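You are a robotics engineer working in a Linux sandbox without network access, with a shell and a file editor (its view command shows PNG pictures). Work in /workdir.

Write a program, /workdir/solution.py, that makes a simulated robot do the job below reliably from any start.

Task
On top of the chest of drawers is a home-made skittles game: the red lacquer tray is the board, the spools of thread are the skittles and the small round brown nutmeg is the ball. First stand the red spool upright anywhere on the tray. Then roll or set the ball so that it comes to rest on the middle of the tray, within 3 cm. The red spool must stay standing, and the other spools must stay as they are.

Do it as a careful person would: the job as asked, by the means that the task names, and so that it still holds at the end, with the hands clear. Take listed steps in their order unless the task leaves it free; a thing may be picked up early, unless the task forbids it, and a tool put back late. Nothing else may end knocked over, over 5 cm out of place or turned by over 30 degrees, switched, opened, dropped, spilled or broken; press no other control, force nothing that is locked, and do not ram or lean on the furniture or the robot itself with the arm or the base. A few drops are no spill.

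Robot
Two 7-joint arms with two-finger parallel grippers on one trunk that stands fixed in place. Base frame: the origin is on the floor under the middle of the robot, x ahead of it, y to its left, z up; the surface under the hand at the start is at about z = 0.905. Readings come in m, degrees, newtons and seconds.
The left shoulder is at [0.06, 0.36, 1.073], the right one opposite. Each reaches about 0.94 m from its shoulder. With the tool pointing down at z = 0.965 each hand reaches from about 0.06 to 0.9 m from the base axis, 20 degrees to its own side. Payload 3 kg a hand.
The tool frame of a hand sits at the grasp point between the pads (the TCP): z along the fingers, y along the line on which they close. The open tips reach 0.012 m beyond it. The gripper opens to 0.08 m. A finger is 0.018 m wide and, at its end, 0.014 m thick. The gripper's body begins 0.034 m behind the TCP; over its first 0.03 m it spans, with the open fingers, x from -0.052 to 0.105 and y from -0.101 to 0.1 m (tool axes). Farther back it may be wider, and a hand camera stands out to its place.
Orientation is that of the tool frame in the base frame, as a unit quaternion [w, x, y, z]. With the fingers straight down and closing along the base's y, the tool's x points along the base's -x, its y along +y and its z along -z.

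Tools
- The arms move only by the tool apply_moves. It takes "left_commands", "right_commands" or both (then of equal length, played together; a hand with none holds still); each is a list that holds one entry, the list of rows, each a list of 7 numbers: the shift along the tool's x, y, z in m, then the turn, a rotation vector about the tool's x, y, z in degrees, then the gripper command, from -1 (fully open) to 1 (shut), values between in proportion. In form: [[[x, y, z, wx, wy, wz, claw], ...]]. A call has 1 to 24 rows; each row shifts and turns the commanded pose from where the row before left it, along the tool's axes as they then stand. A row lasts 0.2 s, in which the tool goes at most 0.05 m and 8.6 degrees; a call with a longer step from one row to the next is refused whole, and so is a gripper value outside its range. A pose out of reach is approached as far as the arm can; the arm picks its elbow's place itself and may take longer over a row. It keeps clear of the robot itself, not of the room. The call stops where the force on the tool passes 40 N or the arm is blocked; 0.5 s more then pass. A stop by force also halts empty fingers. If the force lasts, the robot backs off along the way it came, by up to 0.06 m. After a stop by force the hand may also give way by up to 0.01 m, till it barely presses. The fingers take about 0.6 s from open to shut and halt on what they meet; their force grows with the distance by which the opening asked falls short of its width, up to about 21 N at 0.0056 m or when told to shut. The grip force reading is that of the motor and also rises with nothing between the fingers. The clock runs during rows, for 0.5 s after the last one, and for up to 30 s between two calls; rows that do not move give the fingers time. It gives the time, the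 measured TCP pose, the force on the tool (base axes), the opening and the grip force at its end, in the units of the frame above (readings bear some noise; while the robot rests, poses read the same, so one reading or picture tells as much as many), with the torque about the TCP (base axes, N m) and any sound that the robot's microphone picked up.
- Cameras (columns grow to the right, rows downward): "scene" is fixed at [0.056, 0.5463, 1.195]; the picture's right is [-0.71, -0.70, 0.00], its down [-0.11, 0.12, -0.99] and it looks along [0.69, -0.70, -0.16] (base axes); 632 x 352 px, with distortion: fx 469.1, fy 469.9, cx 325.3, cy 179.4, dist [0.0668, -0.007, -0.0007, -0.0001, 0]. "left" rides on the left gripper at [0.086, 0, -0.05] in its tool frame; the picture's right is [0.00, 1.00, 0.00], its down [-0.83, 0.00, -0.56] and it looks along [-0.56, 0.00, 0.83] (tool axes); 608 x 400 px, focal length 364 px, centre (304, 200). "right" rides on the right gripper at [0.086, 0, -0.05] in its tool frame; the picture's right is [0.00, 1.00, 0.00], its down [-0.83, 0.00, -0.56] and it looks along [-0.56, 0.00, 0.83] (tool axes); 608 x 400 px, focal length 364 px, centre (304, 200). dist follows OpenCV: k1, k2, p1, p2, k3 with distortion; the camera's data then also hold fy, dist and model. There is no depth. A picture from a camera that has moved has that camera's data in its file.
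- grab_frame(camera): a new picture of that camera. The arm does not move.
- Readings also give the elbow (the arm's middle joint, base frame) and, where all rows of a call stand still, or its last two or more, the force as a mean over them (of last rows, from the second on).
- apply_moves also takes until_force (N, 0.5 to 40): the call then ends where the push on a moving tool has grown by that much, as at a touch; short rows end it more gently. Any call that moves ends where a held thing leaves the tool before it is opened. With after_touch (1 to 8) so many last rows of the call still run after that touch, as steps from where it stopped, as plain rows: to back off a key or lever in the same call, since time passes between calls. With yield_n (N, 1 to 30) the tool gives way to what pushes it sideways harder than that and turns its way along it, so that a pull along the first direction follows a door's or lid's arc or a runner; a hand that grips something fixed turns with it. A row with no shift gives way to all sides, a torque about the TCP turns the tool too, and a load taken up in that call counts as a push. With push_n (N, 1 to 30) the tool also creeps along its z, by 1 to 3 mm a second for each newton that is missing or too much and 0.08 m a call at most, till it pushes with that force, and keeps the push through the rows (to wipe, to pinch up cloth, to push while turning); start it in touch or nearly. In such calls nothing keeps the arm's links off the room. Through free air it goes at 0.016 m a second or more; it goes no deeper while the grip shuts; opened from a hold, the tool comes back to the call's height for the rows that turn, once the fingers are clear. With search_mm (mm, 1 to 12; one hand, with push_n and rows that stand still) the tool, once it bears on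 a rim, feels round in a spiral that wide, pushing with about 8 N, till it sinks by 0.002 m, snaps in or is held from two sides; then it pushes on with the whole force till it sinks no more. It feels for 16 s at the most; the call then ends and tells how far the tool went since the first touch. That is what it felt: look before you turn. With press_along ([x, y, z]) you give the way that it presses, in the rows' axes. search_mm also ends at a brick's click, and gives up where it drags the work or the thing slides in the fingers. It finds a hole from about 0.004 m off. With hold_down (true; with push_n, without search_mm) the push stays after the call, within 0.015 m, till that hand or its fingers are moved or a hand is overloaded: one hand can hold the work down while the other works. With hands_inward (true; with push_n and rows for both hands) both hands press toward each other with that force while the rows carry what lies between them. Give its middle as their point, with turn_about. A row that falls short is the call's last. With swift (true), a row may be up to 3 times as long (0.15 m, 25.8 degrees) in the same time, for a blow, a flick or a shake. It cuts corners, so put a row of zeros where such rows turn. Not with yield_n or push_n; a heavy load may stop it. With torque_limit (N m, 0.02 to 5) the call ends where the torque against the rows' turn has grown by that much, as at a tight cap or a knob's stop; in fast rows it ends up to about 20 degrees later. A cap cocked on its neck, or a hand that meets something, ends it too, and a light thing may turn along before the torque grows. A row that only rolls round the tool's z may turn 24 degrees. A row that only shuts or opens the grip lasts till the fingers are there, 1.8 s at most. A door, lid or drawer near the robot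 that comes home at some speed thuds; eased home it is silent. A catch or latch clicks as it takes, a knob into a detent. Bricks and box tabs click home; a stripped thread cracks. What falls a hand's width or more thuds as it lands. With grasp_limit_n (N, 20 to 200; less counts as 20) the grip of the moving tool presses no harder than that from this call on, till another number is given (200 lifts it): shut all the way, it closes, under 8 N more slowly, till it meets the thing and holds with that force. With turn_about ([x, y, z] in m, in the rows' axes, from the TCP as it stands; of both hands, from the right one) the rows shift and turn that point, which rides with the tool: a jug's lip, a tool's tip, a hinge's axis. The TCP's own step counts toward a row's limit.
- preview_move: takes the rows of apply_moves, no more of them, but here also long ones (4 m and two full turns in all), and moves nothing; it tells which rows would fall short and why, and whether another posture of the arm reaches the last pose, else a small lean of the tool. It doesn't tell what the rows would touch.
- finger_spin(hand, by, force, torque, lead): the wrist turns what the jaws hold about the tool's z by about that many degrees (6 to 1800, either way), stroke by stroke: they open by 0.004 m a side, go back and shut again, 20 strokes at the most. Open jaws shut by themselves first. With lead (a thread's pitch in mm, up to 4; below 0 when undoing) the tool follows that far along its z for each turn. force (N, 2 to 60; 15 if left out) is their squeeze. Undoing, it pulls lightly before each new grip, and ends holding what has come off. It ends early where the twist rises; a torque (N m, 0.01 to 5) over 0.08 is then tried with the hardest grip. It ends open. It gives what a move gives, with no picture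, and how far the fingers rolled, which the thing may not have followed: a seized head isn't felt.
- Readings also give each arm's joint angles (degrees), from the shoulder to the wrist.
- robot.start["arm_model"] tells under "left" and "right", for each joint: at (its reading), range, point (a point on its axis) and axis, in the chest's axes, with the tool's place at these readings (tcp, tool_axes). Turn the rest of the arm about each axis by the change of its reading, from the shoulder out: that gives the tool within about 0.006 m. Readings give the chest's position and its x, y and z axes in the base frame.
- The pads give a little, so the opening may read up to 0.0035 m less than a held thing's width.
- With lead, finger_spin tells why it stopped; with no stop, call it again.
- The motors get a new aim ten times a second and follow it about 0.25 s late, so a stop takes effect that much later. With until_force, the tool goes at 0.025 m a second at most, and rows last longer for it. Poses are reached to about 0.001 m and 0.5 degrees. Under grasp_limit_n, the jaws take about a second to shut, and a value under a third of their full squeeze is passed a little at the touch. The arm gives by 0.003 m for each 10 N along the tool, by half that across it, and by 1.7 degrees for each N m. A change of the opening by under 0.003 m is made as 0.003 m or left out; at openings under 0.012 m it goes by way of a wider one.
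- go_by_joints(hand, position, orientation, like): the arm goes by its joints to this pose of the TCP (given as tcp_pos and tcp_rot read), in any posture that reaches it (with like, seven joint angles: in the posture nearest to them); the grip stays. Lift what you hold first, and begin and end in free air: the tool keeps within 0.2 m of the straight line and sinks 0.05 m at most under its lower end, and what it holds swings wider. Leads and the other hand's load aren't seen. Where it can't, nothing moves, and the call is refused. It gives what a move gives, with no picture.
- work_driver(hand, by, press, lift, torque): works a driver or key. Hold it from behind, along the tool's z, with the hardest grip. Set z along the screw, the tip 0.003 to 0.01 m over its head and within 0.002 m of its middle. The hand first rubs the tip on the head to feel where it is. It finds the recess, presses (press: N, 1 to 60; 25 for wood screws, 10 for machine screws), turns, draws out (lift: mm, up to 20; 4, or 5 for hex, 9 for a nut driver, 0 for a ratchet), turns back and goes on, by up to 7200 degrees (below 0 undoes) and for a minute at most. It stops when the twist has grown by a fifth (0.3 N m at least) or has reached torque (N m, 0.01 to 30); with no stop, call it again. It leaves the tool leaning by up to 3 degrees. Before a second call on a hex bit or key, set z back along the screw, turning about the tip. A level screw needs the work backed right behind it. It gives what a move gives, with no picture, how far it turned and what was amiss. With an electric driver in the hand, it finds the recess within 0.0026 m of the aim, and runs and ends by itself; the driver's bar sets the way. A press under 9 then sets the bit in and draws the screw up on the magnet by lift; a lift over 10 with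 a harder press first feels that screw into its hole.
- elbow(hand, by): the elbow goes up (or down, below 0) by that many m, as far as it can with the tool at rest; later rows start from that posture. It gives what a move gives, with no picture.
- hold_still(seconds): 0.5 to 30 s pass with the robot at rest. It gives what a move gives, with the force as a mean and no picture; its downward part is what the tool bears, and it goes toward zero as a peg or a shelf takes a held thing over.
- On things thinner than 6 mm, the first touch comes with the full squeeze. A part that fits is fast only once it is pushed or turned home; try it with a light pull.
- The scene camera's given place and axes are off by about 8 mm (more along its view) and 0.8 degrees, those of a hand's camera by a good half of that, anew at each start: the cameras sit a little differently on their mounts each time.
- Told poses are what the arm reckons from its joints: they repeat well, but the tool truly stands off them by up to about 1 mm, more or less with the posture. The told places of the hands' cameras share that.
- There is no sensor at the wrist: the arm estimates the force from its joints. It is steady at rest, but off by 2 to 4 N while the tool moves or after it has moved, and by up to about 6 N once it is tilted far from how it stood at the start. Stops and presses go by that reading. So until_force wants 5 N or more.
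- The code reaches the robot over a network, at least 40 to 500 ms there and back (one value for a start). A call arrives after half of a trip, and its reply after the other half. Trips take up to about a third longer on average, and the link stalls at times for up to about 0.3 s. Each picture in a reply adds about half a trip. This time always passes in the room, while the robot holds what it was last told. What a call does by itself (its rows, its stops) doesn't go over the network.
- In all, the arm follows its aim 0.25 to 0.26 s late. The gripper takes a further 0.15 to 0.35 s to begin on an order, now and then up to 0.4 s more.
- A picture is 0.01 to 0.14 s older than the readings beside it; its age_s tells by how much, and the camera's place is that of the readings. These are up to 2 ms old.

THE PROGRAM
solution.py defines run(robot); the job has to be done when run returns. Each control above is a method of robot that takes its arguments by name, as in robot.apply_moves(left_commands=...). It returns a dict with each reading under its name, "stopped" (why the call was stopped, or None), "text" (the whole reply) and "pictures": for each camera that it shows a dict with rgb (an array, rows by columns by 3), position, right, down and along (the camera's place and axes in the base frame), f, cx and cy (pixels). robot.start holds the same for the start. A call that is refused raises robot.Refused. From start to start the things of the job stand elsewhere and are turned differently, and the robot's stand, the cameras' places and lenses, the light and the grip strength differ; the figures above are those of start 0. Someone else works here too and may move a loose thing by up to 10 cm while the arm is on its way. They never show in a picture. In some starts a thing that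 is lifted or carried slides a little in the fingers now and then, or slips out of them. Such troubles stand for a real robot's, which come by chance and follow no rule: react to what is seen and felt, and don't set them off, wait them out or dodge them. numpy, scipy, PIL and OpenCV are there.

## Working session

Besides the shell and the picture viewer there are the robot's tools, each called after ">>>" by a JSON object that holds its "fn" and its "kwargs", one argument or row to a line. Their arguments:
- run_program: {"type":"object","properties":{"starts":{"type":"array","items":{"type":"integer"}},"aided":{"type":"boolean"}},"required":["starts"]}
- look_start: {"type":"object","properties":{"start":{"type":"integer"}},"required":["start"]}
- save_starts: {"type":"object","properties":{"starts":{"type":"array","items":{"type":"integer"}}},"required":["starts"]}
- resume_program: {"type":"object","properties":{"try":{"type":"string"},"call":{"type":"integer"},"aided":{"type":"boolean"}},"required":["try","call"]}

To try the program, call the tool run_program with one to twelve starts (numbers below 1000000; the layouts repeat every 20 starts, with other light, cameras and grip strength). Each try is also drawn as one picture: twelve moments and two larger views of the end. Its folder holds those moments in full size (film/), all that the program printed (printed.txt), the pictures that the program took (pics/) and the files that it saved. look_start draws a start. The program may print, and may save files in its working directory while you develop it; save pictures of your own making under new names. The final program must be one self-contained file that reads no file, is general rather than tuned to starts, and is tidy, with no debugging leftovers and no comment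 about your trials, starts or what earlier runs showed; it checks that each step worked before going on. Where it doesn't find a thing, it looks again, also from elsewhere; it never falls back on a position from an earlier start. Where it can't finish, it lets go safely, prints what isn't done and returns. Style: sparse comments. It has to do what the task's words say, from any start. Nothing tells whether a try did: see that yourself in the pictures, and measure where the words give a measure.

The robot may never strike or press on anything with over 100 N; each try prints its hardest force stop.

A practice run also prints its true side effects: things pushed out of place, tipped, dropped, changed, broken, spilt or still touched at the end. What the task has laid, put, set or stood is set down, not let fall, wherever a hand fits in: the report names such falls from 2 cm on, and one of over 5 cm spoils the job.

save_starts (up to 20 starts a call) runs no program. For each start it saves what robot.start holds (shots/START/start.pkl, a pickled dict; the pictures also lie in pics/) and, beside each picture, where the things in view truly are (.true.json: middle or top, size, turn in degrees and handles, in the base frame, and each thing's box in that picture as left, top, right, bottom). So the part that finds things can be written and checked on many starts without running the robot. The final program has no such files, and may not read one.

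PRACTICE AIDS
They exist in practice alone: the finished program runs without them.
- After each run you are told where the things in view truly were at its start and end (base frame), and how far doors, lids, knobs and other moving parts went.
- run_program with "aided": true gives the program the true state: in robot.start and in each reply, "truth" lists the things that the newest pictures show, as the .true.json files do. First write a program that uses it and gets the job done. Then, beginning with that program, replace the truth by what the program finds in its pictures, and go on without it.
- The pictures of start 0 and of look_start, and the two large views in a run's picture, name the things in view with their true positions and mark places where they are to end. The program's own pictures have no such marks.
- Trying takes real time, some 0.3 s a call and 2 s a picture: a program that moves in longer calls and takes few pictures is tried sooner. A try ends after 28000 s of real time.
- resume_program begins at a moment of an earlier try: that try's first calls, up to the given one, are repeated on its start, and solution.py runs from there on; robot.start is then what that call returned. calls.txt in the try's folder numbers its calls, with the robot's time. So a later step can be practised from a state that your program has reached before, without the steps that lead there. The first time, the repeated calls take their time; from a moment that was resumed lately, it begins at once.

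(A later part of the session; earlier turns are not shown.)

View /workdir/pics/m0.png

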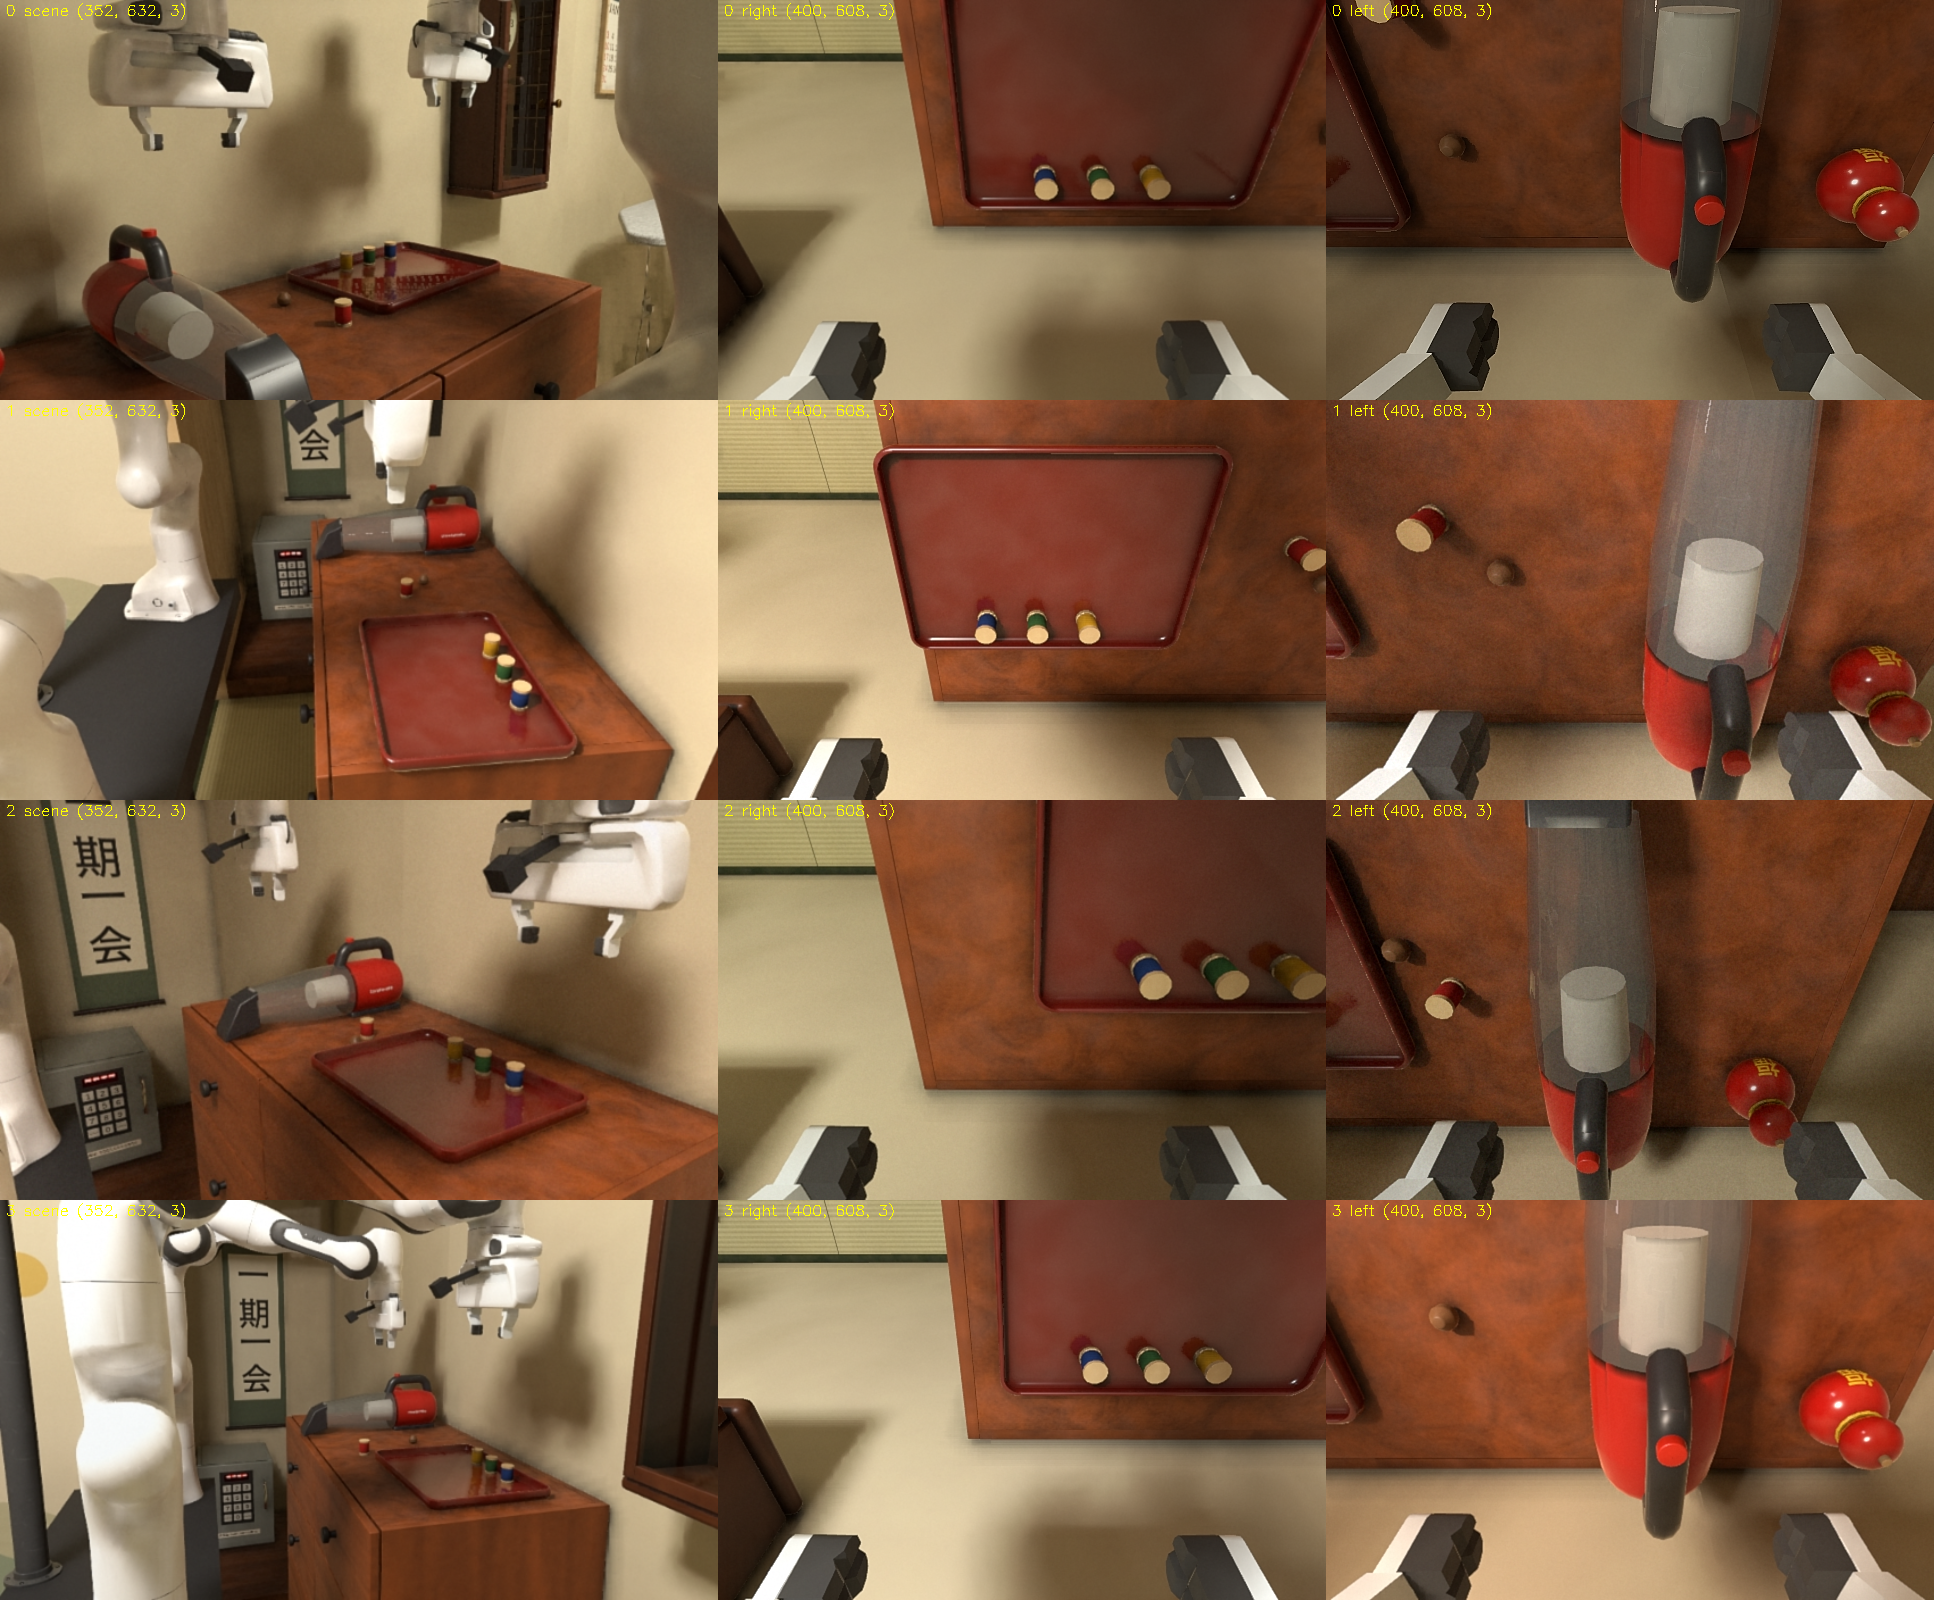

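View /workdir/pics/m2.png

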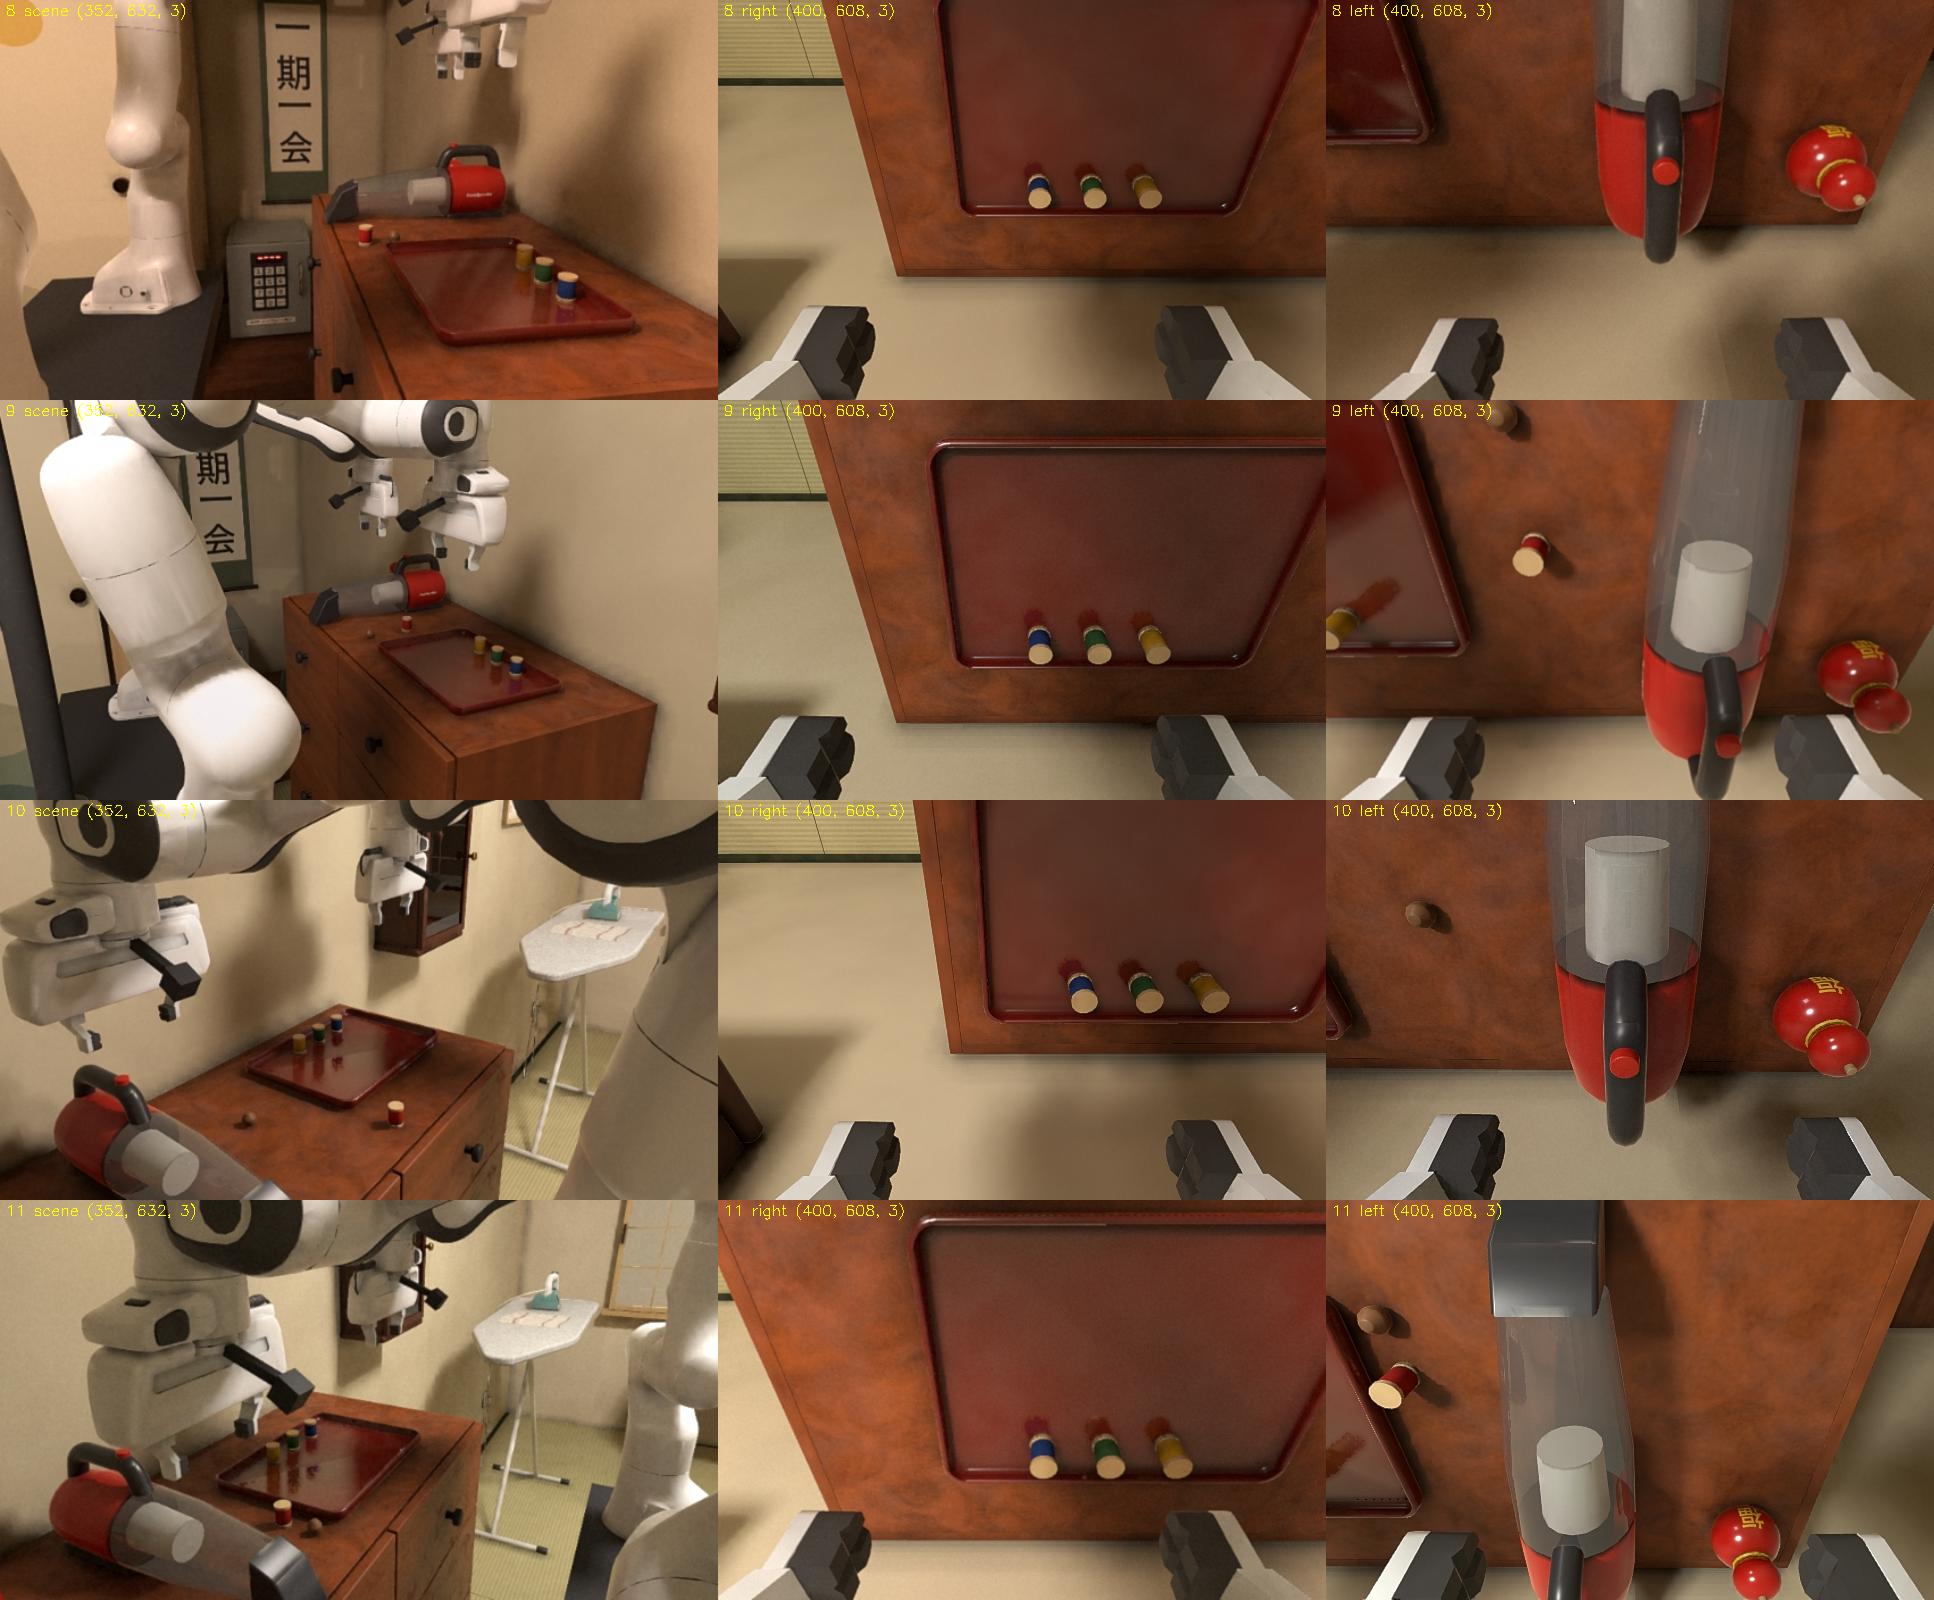

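View /workdir/pics/m4.png

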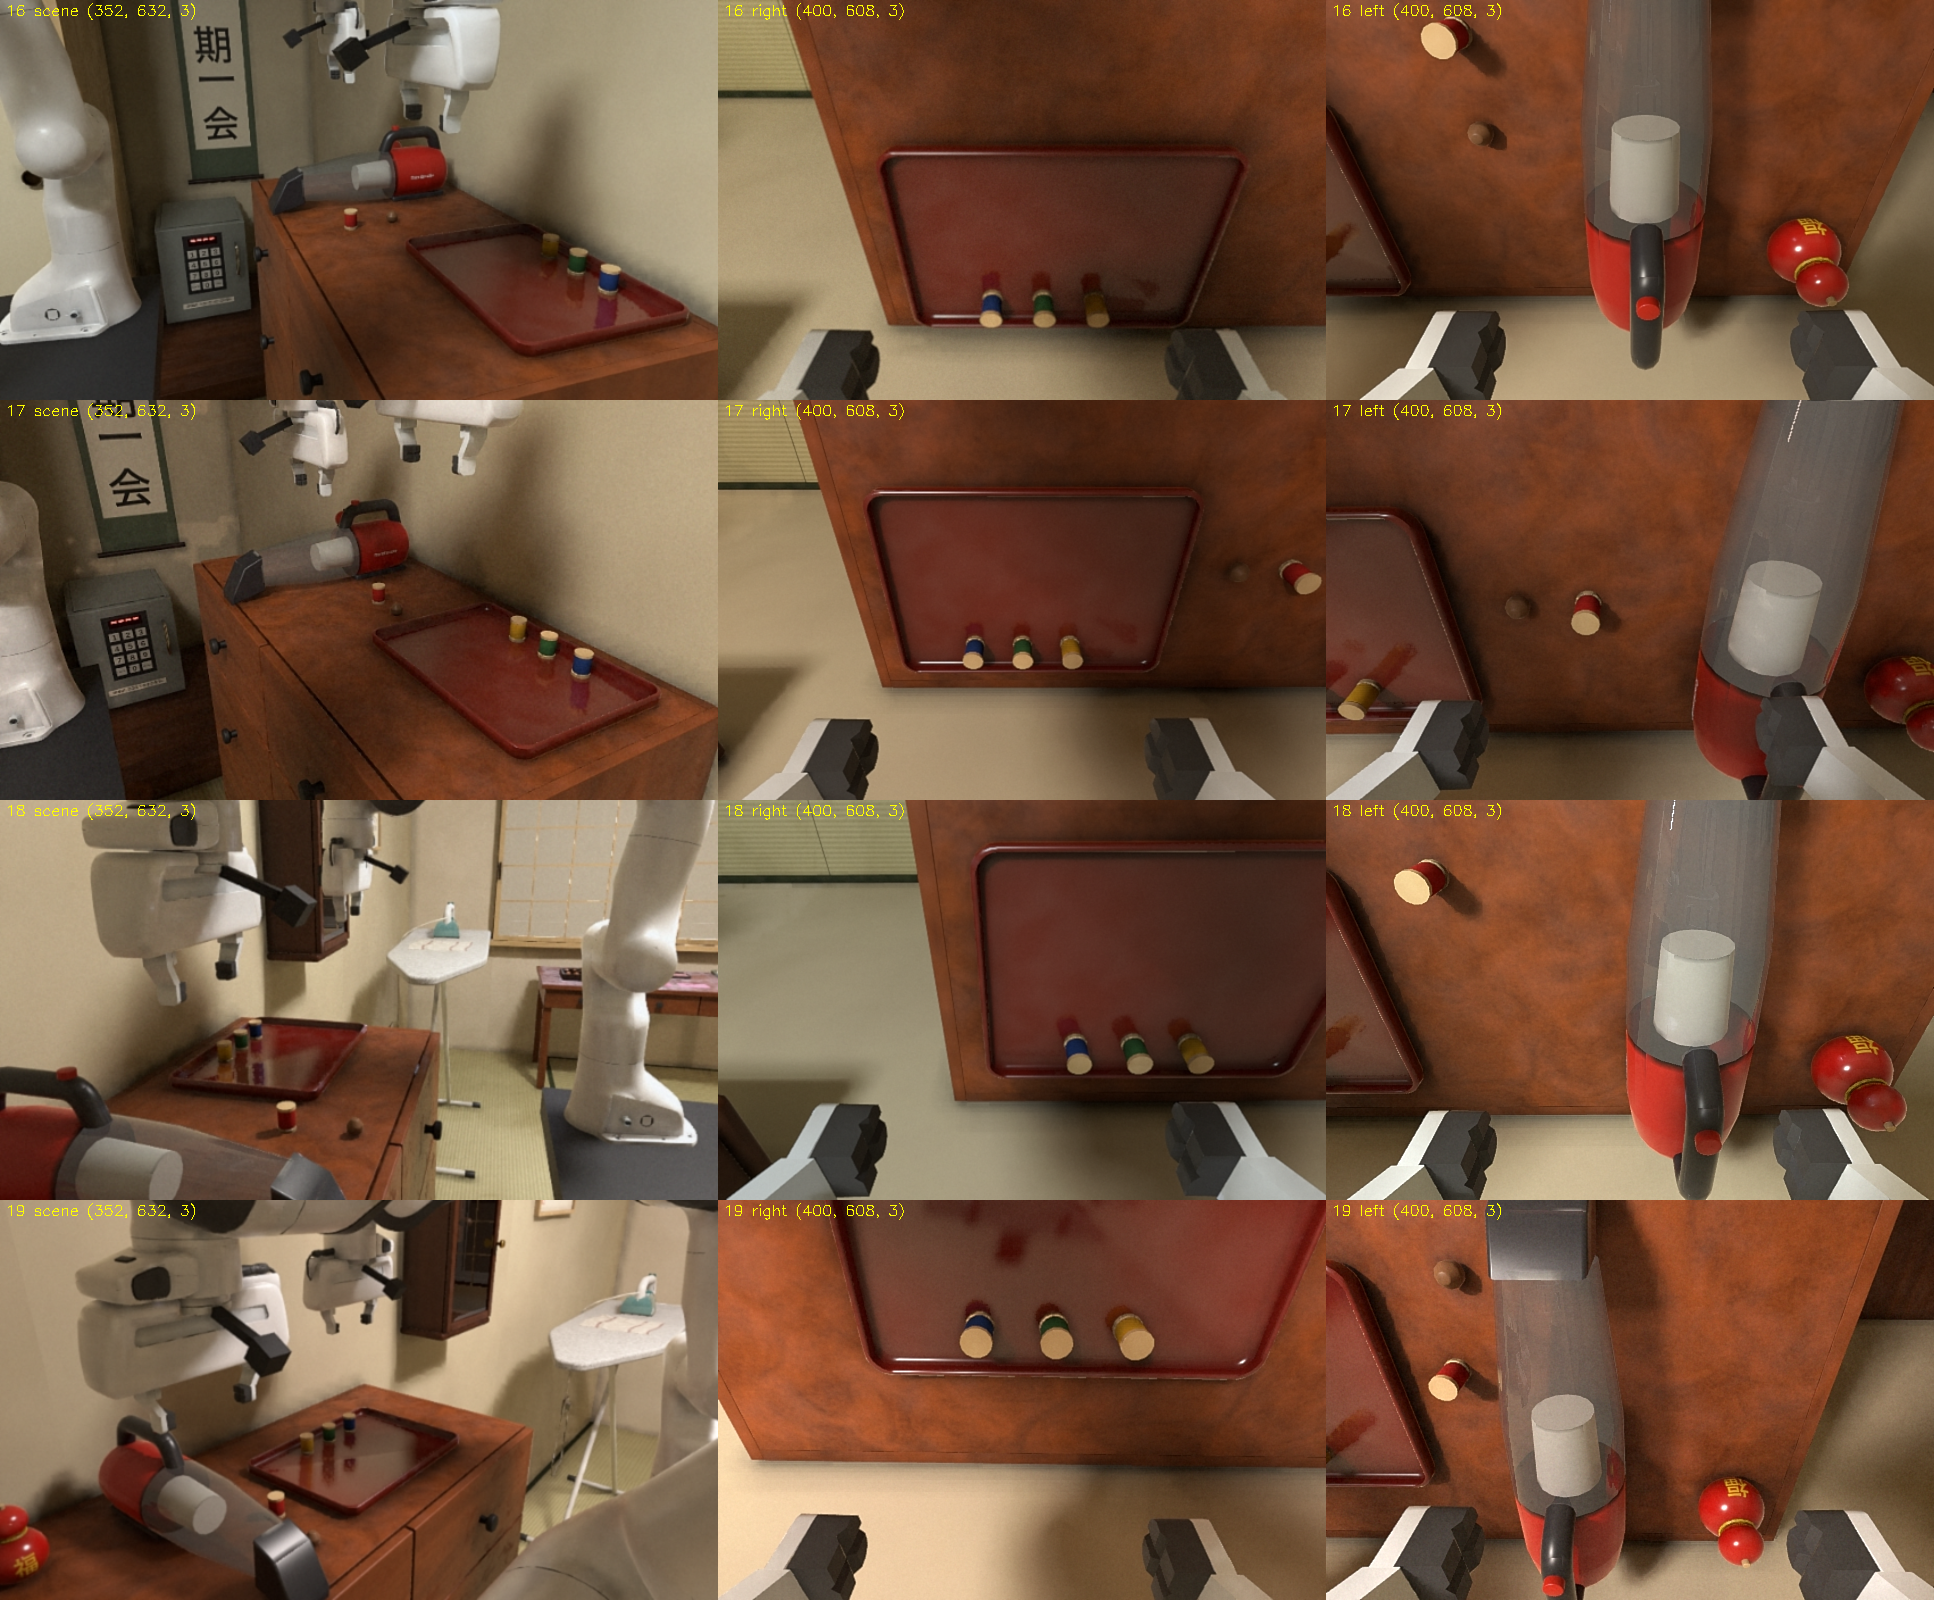

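```bash
cd /workdir; python3 - <<'E'
import pickle
for i in range(20):
    s=pickle.load(open(f'shots/{i}/start.pkl','rb'))
    print(i,[(c,p['f'],p['cx'],p['cy'],'dist' in p) for c,p in s['pictures'].items() if c!='scene'], (s['pictures']['left']['position']-s['left_tcp_pos']).round(4),(s['pictures']['right']['position']-s['right_tcp_pos']).round(4),s['pictures']['right']['along'])
E
cat > solution.py <<'E'
import numpy as np, pickle, time
from scipy.spatial.transform import Rotation as Rot

def pose(r,h):
    w,x,y,z=r[h+'_tcp_rot']
    return np.array(r[h+'_tcp_pos'],float),Rot.from_quat([x,y,z,w]).as_matrix()
def orient(yaw,pitch=0):
    return (Rot.from_euler('z',yaw,degrees=True)*Rot.from_euler('y',180+pitch,degrees=True)).as_matrix()
def rows(p0,R0,p1,R1,claw,n=None,step=0.04,turn=7.0):
    rv=Rot.from_matrix(R0.T@R1).as_rotvec()
    m=max(1,int(np.ceil(np.linalg.norm(p1-p0)/step)),int(np.ceil(np.degrees(np.linalg.norm(rv))/turn)))
    n=n or m
    out=[];R=R0
    for i in range(n):
        out.append([*map(float,R.T@(p1-p0)/n),*map(float,np.degrees(rv/n)),claw])
        R=R@Rot.from_rotvec(rv/n).as_matrix()
    return out
def run(robot):
    log=[]
    st={'r':robot.start}
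    def go(h,p,R,claw=-1,**k):
        p0,R0=pose(st['r'],h)
        rs=rows(p0,R0,np.array(p,float),R,claw)
        for i in range(0,len(rs),24):
            t=time.time()
            st['r']=robot.apply_moves(**{h+'_commands':[rs[i:i+24]]},**k)
        r=st['r']; p1,R1=pose(r,h)
        print(h,'go',p,'err',(p1-p).round(4),np.degrees(Rot.from_matrix(R.T@R1).as_rotvec()).round(2),r['stopped'],r['t'],list(r.get('pictures',{})),r[h+'_joint angles'],round(time.time()-t,2))
        return r
    def snap(h):
        t=time.time()
        r=robot.grab_frame(camera=h)
        print('grab',list(r.keys()),round(time.time()-t,2))
        log.append(r)
        return r
    r=go('left',[0.52,0.22,1.26],orient(0,15))
    print(r['text']); print(list(r.keys()))
    r=snap('left'); print(r['text'])
    go('right',[0.52,-0.14,1.26],orient(0,15))
    snap('right'); snap('scene')
    go('left',[0.35,0.5,1.26],orient(0,0))
    p0,R0=pose(st['r'],'right')
    for p,R in [([0.6,0.15,1.0],orient(90)),([0.7,0.17,0.92],orient(90)),([0.7,0.17,0.92],orient(-90))]:
        r=robot.preview_move(right_commands=[rows(p0,R0,np.array(p),R,-1,n=2)])
        print({k:v for k,v in r.items()})
    go('right',[0.55,0.1,1.15],orient(90))
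    snap('right'); snap('scene')
    go('right',[0.55,0.1,1.15],orient(90),claw=0.4)
    snap('right')
    go('right',[0.55,0.1,1.15],orient(90),claw=1)
    snap('right')
    pickle.dump(log,open('log.pkl','wb'))
E
```

```text
0 [('right', 364.2, 304.0, 200.0, False), ('left', 364.2, 304.0, 200.0, False)] [-0.0868 -0.0005  0.0509] [-0.0869  0.0007  0.0512] [ 5.620e-01 -5.000e-04 -8.271e-01]
1 [('right', 364.2, 304.0, 200.0, False), ('left', 364.2, 304.0, 200.0, False)] [-0.087  -0.0002  0.051 ] [-0.0873  0.0008  0.0513] [ 0.564   0.0019 -0.8258]
2 [('right', 364.2, 304.0, 200.0, False), ('left', 364.2, 304.0, 200.0, False)] [-0.0867 -0.0006  0.0508] [-0.0871  0.0006  0.0511] [ 5.628e-01  4.000e-04 -8.266e-01]
3 [('right', 364.2, 304.0, 200.0, False), ('left', 364.2, 304.0, 200.0, False)] [-0.0864 -0.0002  0.051 ] [-0.087   0.0008  0.0513] [ 0.5627  0.0016 -0.8267]
4 [('right', 364.2, 304.0, 200.0, False), ('left', 364.2, 304.0, 200.0, False)] [-0.0869 -0.0005  0.0507] [-0.0872  0.0008  0.0513] [ 5.633e-01 -1.000e-04 -8.262e-01]
5 [('right', 364.2, 304.0, 200.0, False), ('left', 364.2, 304.0, 200.0, False)] [-0.0868 -0.0004  0.0508] [-0.0866  0.0007  0.0511] [ 0.563   0.0009 -0.8264]
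6 [('right', 364.2, 304.0, 200.0, False), ('left', 364.2, 304.0, 200.0, False)] [-0.0867 -0.0003  0.0511] [-0.0869  0.0004  0.0514] [ 0.5635  0.0016 -0.8261]
7 [('right', 364.2, 304.0, 200.0, False), ('left', 364.2, 304.0, 200.0, False)] [-0.0867 -0.0002  0.0508] [-0.0869  0.0007  0.0513] [ 5.628e-01 -5.000e-04 -8.266e-01]
8 [('right', 364.2, 304.0, 200.0, False), ('left', 364.2, 304.0, 200.0, False)] [-0.0866 -0.0002  0.0507] [-0.087   0.0013  0.0513] [ 5.614e-01  8.000e-04 -8.276e-01]
9 [('right', 364.2, 304.0, 200.0, False), ('left', 364.2, 304.0, 200.0, False)] [-0.0866 -0.0001  0.051 ] [-0.0868  0.0009  0.0514] [ 5.619e-01 -8.000e-04 -8.272e-01]
10 [('right', 364.2, 304.0, 200.0, False), ('left', 364.2, 304.0, 200.0, False)] [-0.0867 -0.0006  0.0508] [-0.0868  0.0006  0.0515] [ 5.620e-01  8.000e-04 -8.271e-01]
11 [('right', 364.2, 304.0, 200.0, False), ('left', 364.2, 304.0, 200.0, False)] [-0.0866 -0.0002  0.0508] [-0.0871  0.0006  0.0512] [ 0.5625 -0.001  -0.8268]
12 [('right', 364.2, 304.0, 200.0, False), ('left', 364.2, 304.0, 200.0, False)] [-0.0869 -0.0005  0.0508] [-0.087   0.001   0.0515] [ 0.563  -0.0023 -0.8265]
13 [('right', 364.2, 304.0, 200.0, False), ('left', 364.2, 304.0, 200.0, False)] [-0.087  -0.0005  0.0507] [-0.0867  0.0008  0.0515] [ 5.619e-01 -3.000e-04 -8.272e-01]
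14 [('right', 364.2, 304.0, 200.0, False), ('left', 364.2, 304.0, 200.0, False)] [-0.0869 -0.0004  0.051 ] [-0.0871  0.0007  0.0513] [ 5.634e-01  2.000e-04 -8.262e-01]
15 [('right', 364.2, 304.0, 200.0, False), ('left', 364.2, 304.0, 200.0, False)] [-0.0865 -0.0008  0.0511] [-0.0869  0.0009  0.0513] [ 5.620e-01  4.000e-04 -8.272e-01]
16 [('right', 364.2, 304.0, 200.0, False), ('left', 364.2, 304.0, 200.0, False)] [-0.0866 -0.0006  0.0508] [-0.087   0.0009  0.0512] [ 5.620e-01 -3.000e-04 -8.271e-01]
17 [('right', 364.2, 304.0, 200.0, False), ('left', 364.2, 304.0, 200.0, False)] [-0.0866 -0.0005  0.0506] [-0.087   0.0011  0.051 ] [ 5.635e-01  1.000e-04 -8.262e-01]
18 [('right', 364.2, 304.0, 200.0, False), ('left', 364.2, 304.0, 200.0, False)] [-0.0867 -0.0005  0.0508] [-0.087   0.0007  0.0514] [ 0.5619 -0.     -0.8271]
19 [('right', 364.2, 304.0, 200.0, False), ('left', 364.2, 304.0, 200.0, False)] [-0.0869 -0.0005  0.0507] [-0.0868  0.001   0.0516] [ 5.624e-01  4.000e-04 -8.268e-01]
```

>>> {"fn": "run_program", "kwargs": {
  "starts": [0],
  "aided": true
}}

```text
start 0: the program ran to its end; ended at 13 s after 16 calls; force stops 0; side effects: none; picture: runs/002_start0/film.png
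truly, at the start (base frame, m): spool of thread middle [0.568, 0.079, 0.922], turned -120.0 degrees; tray top [0.661, -0.14, 0.91], turned 90.0 degrees; nutmeg middle [0.687, 0.091, 0.916], turned 73.0 degrees; hand vacuum power button middle [0.658, 0.3, 1.057], slid to -0.0 (shut 0.0, open 0.002); hand vacuum middle [0.578, 0.3, 0.98], turned 0.0 degrees; spool of thread middle [0.741, -0.21, 0.927], turned 0.0 degrees; lucky gourd ornament middle [0.72, 0.47, 0.95], turned -90.0 degrees; spool of thread middle [0.741, -0.15, 0.927], turned 0.0 degrees; lacquer serving tray middle [0.661, -0.14, 0.915], turned 90.0 degrees; spool of thread middle [0.741, -0.09, 0.927], turned 0.0 degrees; chest origami drawer middle [0.531, 0.322, 0.779], slid to 0.0 (shut 0.0, open 0.302); pendulum clock door middle [0.691, -0.641, 1.28], turned to 0.0 degrees (shut 0.0, open 100.0)
truly, at the end (base frame, m): spool of thread middle [0.568, 0.079, 0.922], turned -120.0 degrees; tray top [0.661, -0.14, 0.91], turned 90.0 degrees; nutmeg middle [0.687, 0.091, 0.916], turned 73.0 degrees; hand vacuum power button middle [0.658, 0.3, 1.057], slid to -0.0 (shut 0.0, open 0.002); hand vacuum middle [0.578, 0.3, 0.98], turned 0.0 degrees; spool of thread middle [0.741, -0.09, 0.927], turned 0.0 degrees; lacquer serving tray middle [0.661, -0.14, 0.915], turned 90.0 degrees; spool of thread middle [0.741, -0.15, 0.927], turned 0.0 degrees; spool of thread middle [0.741, -0.21, 0.927], turned 0.0 degrees; chest towel drawer middle [0.531, -0.122, 0.779], slid to -0.0 (shut 0.0, open 0.302); chest origami drawer middle [0.531, 0.322, 0.779], slid to 0.0 (shut 0.0, open 0.302)
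truly, parts that move: hand vacuum power button slides from 0 (shut) to 2 (open) mm: -0 at the start, -0 to -0 on the way, -0 at the end; chest origami drawer slides from 0 (shut) to 302 (open) mm: 0 at the start, 0 to 0 on the way, 0 at the end; pendulum clock door turns from 0 (shut) to 100 (open) degrees: 0 at the start, 0 to 0 on the way, 0 at the end; chest towel drawer slides from 0 (shut) to 302 (open) mm: -0 at the start, -0 to -0 on the way, -0 at the end
ht hand would fall short: row 2 (row 2: joint 7 at its end (1 is at the shoulder); short by 0.042 m and 8.0 degrees; no clear posture reaches the last pose from here; it does with the tool turned by [21.0, -21.0, 0.0] degrees about the base axes)', 'right hand would fall short': 'row 2 (row 2: joint 7 at its end (1 is at the shoulder); short by 0.042 m and 8.0 degrees; no clear posture reaches the last pose from here; it does with the tool turned by [21.0, -21.0, 0.0] degrees about the base axes)', 'truth': [{'name': 'spool of thread', 'centre': [0.568, 0.079, 0.922], 'size': [0.024, 0.024, 0.034], 'yaw': -120.0, 'tilt': 0, 'foot_top_z': [0.905, 0.939]}, {'name': 'tray', 'top': [0.661, -0.14, 0.91], 'size': [0.32, 0.23], 'yaw': 90.0}, {'name': 'nutmeg', 'centre': [0.687, 0.091, 0.916], 'size': [0.021, 0.021, 0.022], 'yaw': 73.0, 'tilt': 0, 'foot_top_z': [0.905, 0.927]}, {'name': 'lacquer serving tray', 'centre': [0.661, -0.14, 0.915], 'size': [0.33, 0.24, 0.02], 'yaw': 90.0, 'tilt': 0, 'foot_top_z': [0.905, 0.925]}, {'name': 'spool of thread', 'centre': [0.741, -0.15, 0.927], 'size': [0.024, 0.024, 0.034], 'yaw': 0.0, 'tilt': 0, 'foot_top_z': [0.91, 0.944]}, {'name': 'spool of thread', 'centre': [0.741, -0.09, 0.927], 'size': [0.024, 0.024, 0.034], 'yaw': 0.0, 'tilt': 0, 'foot_top_z': [0.91, 0.944]}, {'name':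 'spool of thread', 'centre': [0.741, -0.21, 0.927], 'size': [0.024, 0.024, 0.034], 'yaw': 0.0, 'tilt': 0, 'foot_top_z': [0.91, 0.944]}, {'name': 'hand vacuum power button', 'centre': [0.658, 0.3, 1.057], 'handles': [[0.658, 0.3, 1.059]], 'moves': 'slides', 'axis': [0.02, 0.0, -1.0], 'now': -0.0, 'shut_open': [0.0, 0.002]}, {'name': 'hand vacuum', 'centre': [0.578, 0.3, 0.98], 'size': [0.381, 0.104, 0.154], 'yaw': 0.0, 'tilt': 1, 'foot_top_z': [0.899, 1.062], 'handles': [[0.701, 0.3, 1.044]]}], 'pictures': {}}
right go [0.55, 0.1, 1.15] err [-0.0002  0.0004 -0.0001] [ 0.16  0.49 -0.  ] None 9.5 [] [24.1, 23.3, 24.9, 77.3, -10.1, 81.8, -41.2] 3.6
grab ['stopped', 'text', 'taken', 'truth', 'pictures'] 0.75
grab ['stopped', 'text', 'taken', 'truth', 'pictures'] 0.65
right go [0.55, 0.1, 1.15] err [ 0.     -0.0003  0.    ] [ 0.16 -0.32  0.16] None 11.3 [] [23.6, 22.6, 25.0, 78.4, -9.4, 80.7, -41.4] 1.6
grab ['stopped', 'text', 'taken', 'truth', 'pictures'] 0.53
right go [0.55, 0.1, 1.15] err [ 0.     -0.0004 -0.0002] [-0.16  0.   -0.32] None 12.8 [] [23.7, 23.1, 25.1, 77.6, -9.5, 81.5, -41.8] 1.6
grab ['stopped', 'text', 'taken', 'truth', 'pictures'] 0.53
```

```bash
cd /workdir; ls runs/002_start0 runs/002_start0/pics; cut -c1-420 runs/002_start0/printed.txt; cat runs/002_start0/calls.txt | cut -c1-150; cat runs/002_start0/pics/*right.json | head -c 900
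```

```text
runs/002_start0:
calls.txt
film
film.png
log.pkl
pics
printed.txt
solution.py

runs/002_start0/pics:
000_left.json
000_left.png
000_right.json
000_right.png
000_scene.json
000_scene.png
002_left.json
002_left.png
004_right.json
004_right.png
005_scene.json
005_scene.png
012_right.json
012_right.png
013_scene.json
013_scene.png
015_right.json
015_right.png
017_right.json
017_right.png
left go [0.52, 0.22, 1.26] err [0.0003 0.0002 0.0004] [-0.03 -0.18  0.23] None 1.4 [] [9.4, -3.4, 5.5, 92.4, 4.1, 105.2, 15.2] 1.64
t: 1.4
left_tcp_pos: [0.5203, 0.2202, 1.2604]
left_tcp_rot: [-0.129, 0.002, 0.992, 0.0]
left_wrist_force: [0.6, 1.8, -2.0]
left_wrist_torque: [-0.09, -0.09, -0.07]
left_opening: 0.0801
left_gripper_force: 0.1
left_joint angles: [9.4, -3.4, 5.5, 92.4, 4.1, 105.2, 15.2]
left_elbow: [0.1211, 0.342, 1.3929]
right_tcp_pos: [0.6249, -0.236, 1.2181]
right_tcp_rot: [0.0, 0.0, 1.0, 0.0]
right_wrist_force: [1.2, -0.7, -0.8]
right_wrist_torque: [0.12, 0.2, -0.13]
right_opening: 0.0801
right_gripper_force: 0.1
right_joint angles: [6.8, 3.1, 5.8, 93.0, -0.3, 83.9, 12.6]
right_elbow: [0.157, -0.3402, 1.3842]
left joints allow a turn about the tool's z of: [220.0, -100.0]
chest position: [0.0002, -0.0, 1.0727]
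chest axes: [[1.0, 0.0001, -0.0002], [-0.0001, 1.0, -0.0001], [0.0002, 0.0001, 1.0]]
['stopped', 'text', 't', 'left_tcp_pos', 'left_tcp_rot', 'left_wrist_force', 'left_wrist_torque', 'left_opening', 'left_gripper_force', 'left_joint angles', 'left_elbow', 'right_tcp_pos', 'right_tcp_rot', 'right_wrist_force', 'right_wrist_torque', 'right_opening', 'right_gripper_force', 'right_joint angles', 'right_elbow', "left joints allow a turn about the tool's z of", 'chest position', 'chest axes', 'truth', 'pic
grab ['stopped', 'text', 'taken', 'truth', 'pictures'] 0.55
taken
right go [0.52, -0.14, 1.26] err [-0.0005 -0.0005  0.0005] [ 0.34 -0.41  0.04] None 3.0 [] [12.3, 1.4, 11.1, 86.9, 5.4, 105.2, 24.2] 1.85
grab ['stopped', 'text', 'taken', 'truth', 'pictures'] 0.51
grab ['stopped', 'text', 'taken', 'truth', 'pictures'] 0.59
left go [0.35, 0.5, 1.26] err [-0.0015 -0.001  -0.0009] [-0.    0.   -0.34] None 5.9 [] [-2.3, -43.4, -14.6, 128.2, -10.0, 94.2, -13.5] 2.81
{'stopped': None, 'text': 'every row is in reach', 'every row is in reach': '', 'truth': [{'name': 'spool of thread', 'centre': [0.568, 0.079, 0.922], 'size': [0.024, 0.024, 0.034], 'yaw': -120.0, 'tilt': 0, 'foot_top_z': [0.905, 0.939]}, {'name': 'tray', 'top': [0.661, -0.14, 0.91], 'size': [0.32, 0.23], 'yaw': 90.0}, {'name': 'nutmeg', 'centre': [0.687, 0.091, 0.916], 'size': [0.021, 0.021, 0.022], 'yaw': 73.0, 'ti
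{'stopped': None, 'text': 'right hand would fall short: row 2 (row 2: the arm is stretched; short by 0.051 m and 10.0 degrees; no clear posture reaches the last pose from here; it does with the tool turned by [21.0, -21.0, 0.0] degrees about the base axes)', 'right hand would fall short': 'row 2 (row 2: the arm is stretched; short by 0.051 m and 10.0 degrees; no clear posture reaches the last pose from here; it does 
{'stopped': None, 'text': 'right hand would fall short: row 2 (row 2: joint 7 at its end (1 is at the shoulder); short by 0.042 m and 8.0 degrees; no clear posture reaches the last pose from here; it does with the tool turned by [21.0, -21.0, 0.0] degrees about the base axes)', 'right hand would fall short': 'row 2 (row 2: joint 7 at its end (1 is at the shoulder); short by 0.042 m and 8.0 degrees; no clear posture r
right go [0.55, 0.1, 1.15] err [-0.0002  0.0004 -0.0001] [ 0.16  0.49 -0.  ] None 9.5 [] [24.1, 23.3, 24.9, 77.3, -10.1, 81.8, -41.2] 3.6
grab ['stopped', 'text', 'taken', 'truth', 'pictures'] 0.75
grab ['stopped', 'text', 'taken', 'truth', 'pictures'] 0.65
right go [0.55, 0.1, 1.15] err [ 0.     -0.0003  0.    ] [ 0.16 -0.32  0.16] None 11.3 [] [23.6, 22.6, 25.0, 78.4, -9.4, 80.7, -41.4] 1.6
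grab ['stopped', 'text', 'taken', 'truth', 'pictures'] 0.53
right go [0.55, 0.1, 1.15] err [ 0.     -0.0004 -0.0002] [-0.16  0.   -0.32] None 12.8 [] [23.7, 23.1, 25.1, 77.6, -9.5, 81.5, -41.8] 1.6
grab ['stopped', 'text', 'taken', 'truth', 'pictures'] 0.53
1 1.4 s apply_moves
2 1.5 s grab_frame
3 3.0 s apply_moves
4 3.2 s grab_frame
5 3.4 s grab_frame
6 5.9 s apply_moves
7 6.0 s preview_move
8 6.2 s preview_move
9 6.3 s preview_move
10 9.5 s apply_moves
11 9.7 s grab_frame
12 9.9 s grab_frame
13 11.3 s apply_moves
14 11.4 s grab_frame
15 12.8 s apply_moves
16 13.0 s grab_frame
{"position": [0.5378, -0.2356, 1.2695], "right": [0.0009, 1.0, -0.0], "down": [0.8271, -0.0007, 0.562], "along": [0.562, -0.0005, -0.8271], "f": 364.2, "cx": 304.0, "cy": 200.0, "age_s": 0.014}{"position": [0.4487, -0.139, 1.3318], "right": [0.0021, 1.0, -0.0032], "down": [0.9425, -0.0009, 0.3342], "along": [0.3342, -0.0037, -0.9425], "f": 364.2, "cx": 304.0, "cy": 200.0, "age_s": 0.019}{"position": [0.5487, 0.0135, 1.2021], "right": [-1.0, 0.0025, -0.0022], "down": [0.0009, 0.8313, 0.5558], "along": [0.0033, 0.5558, -0.8313], "f": 364.2, "cx": 304.0, "cy": 200.0, "age_s": 0.022}{"position": [0.5487, 0.0125, 1.2011], "right": [-1.0, 0.0038, -0.003], "down": [0.0015, 0.8236, 0.5671], "along": [0.0046, 0.5671, -0.8236], "f": 364.2, "cx": 304.0, "cy": 200.0, "age_s": 0.017}{"position": [0.5501, 0.0128, 1.2014], "right": [-1.0, -0.0049, 0.0039], "down": [-0.0018, 0.8272, 0.5618], "along": [-
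```

View /workdir/runs/002_start0/film.png

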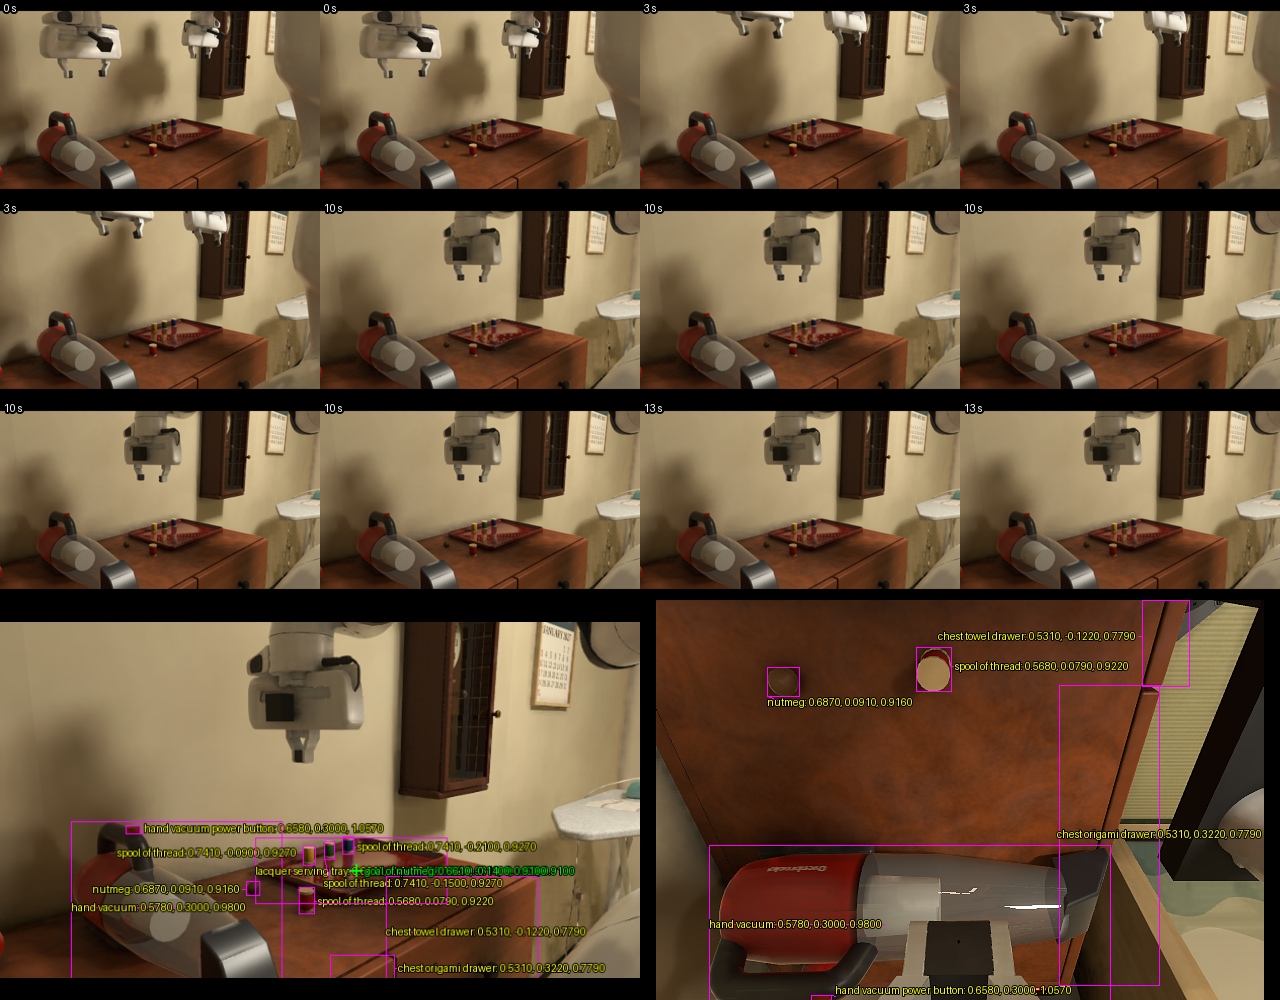

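```bash
cd /workdir; cat > tile.py <<'E'
import sys,cv2,numpy as np
def tile(ims,cols,out,scale=1):
    h=max(i.shape[0] for i in ims);w=max(i.shape[1] for i in ims)
    ims=[np.pad(i,((0,h-i.shape[0]),(0,w-i.shape[1]),(0,0))) for i in ims]
    while len(ims)%cols: ims.append(np.zeros_like(ims[0]))
    m=np.vstack([np.hstack(ims[i:i+cols]) for i in range(0,len(ims),cols)])
    if scale!=1: m=cv2.resize(m,None,fx=scale,fy=scale,interpolation=cv2.INTER_AREA if scale<1 else cv2.INTER_CUBIC)
    cv2.imwrite(out,m)
if __name__=='__main__':
    ims=[]
    for f in sys.argv[3:]:
        i=cv2.imread(f); cv2.putText(i,f[-32:],(3,12),0,0.45,(0,255,255),1); ims.append(i)
    tile(ims,int(sys.argv[1]),'pics/t.png',float(sys.argv[2]))
E
cd runs/002_start0/pics; python3 -c "
import sys;sys.path.insert(0,'/workdir')
import cv2,tile
tile.tile([cv2.imread(f) for f in ['002_left.png','004_right.png','012_right.png','015_right.png']],2,'/workdir/pics/t.png')"
```

```text
(no output)
```

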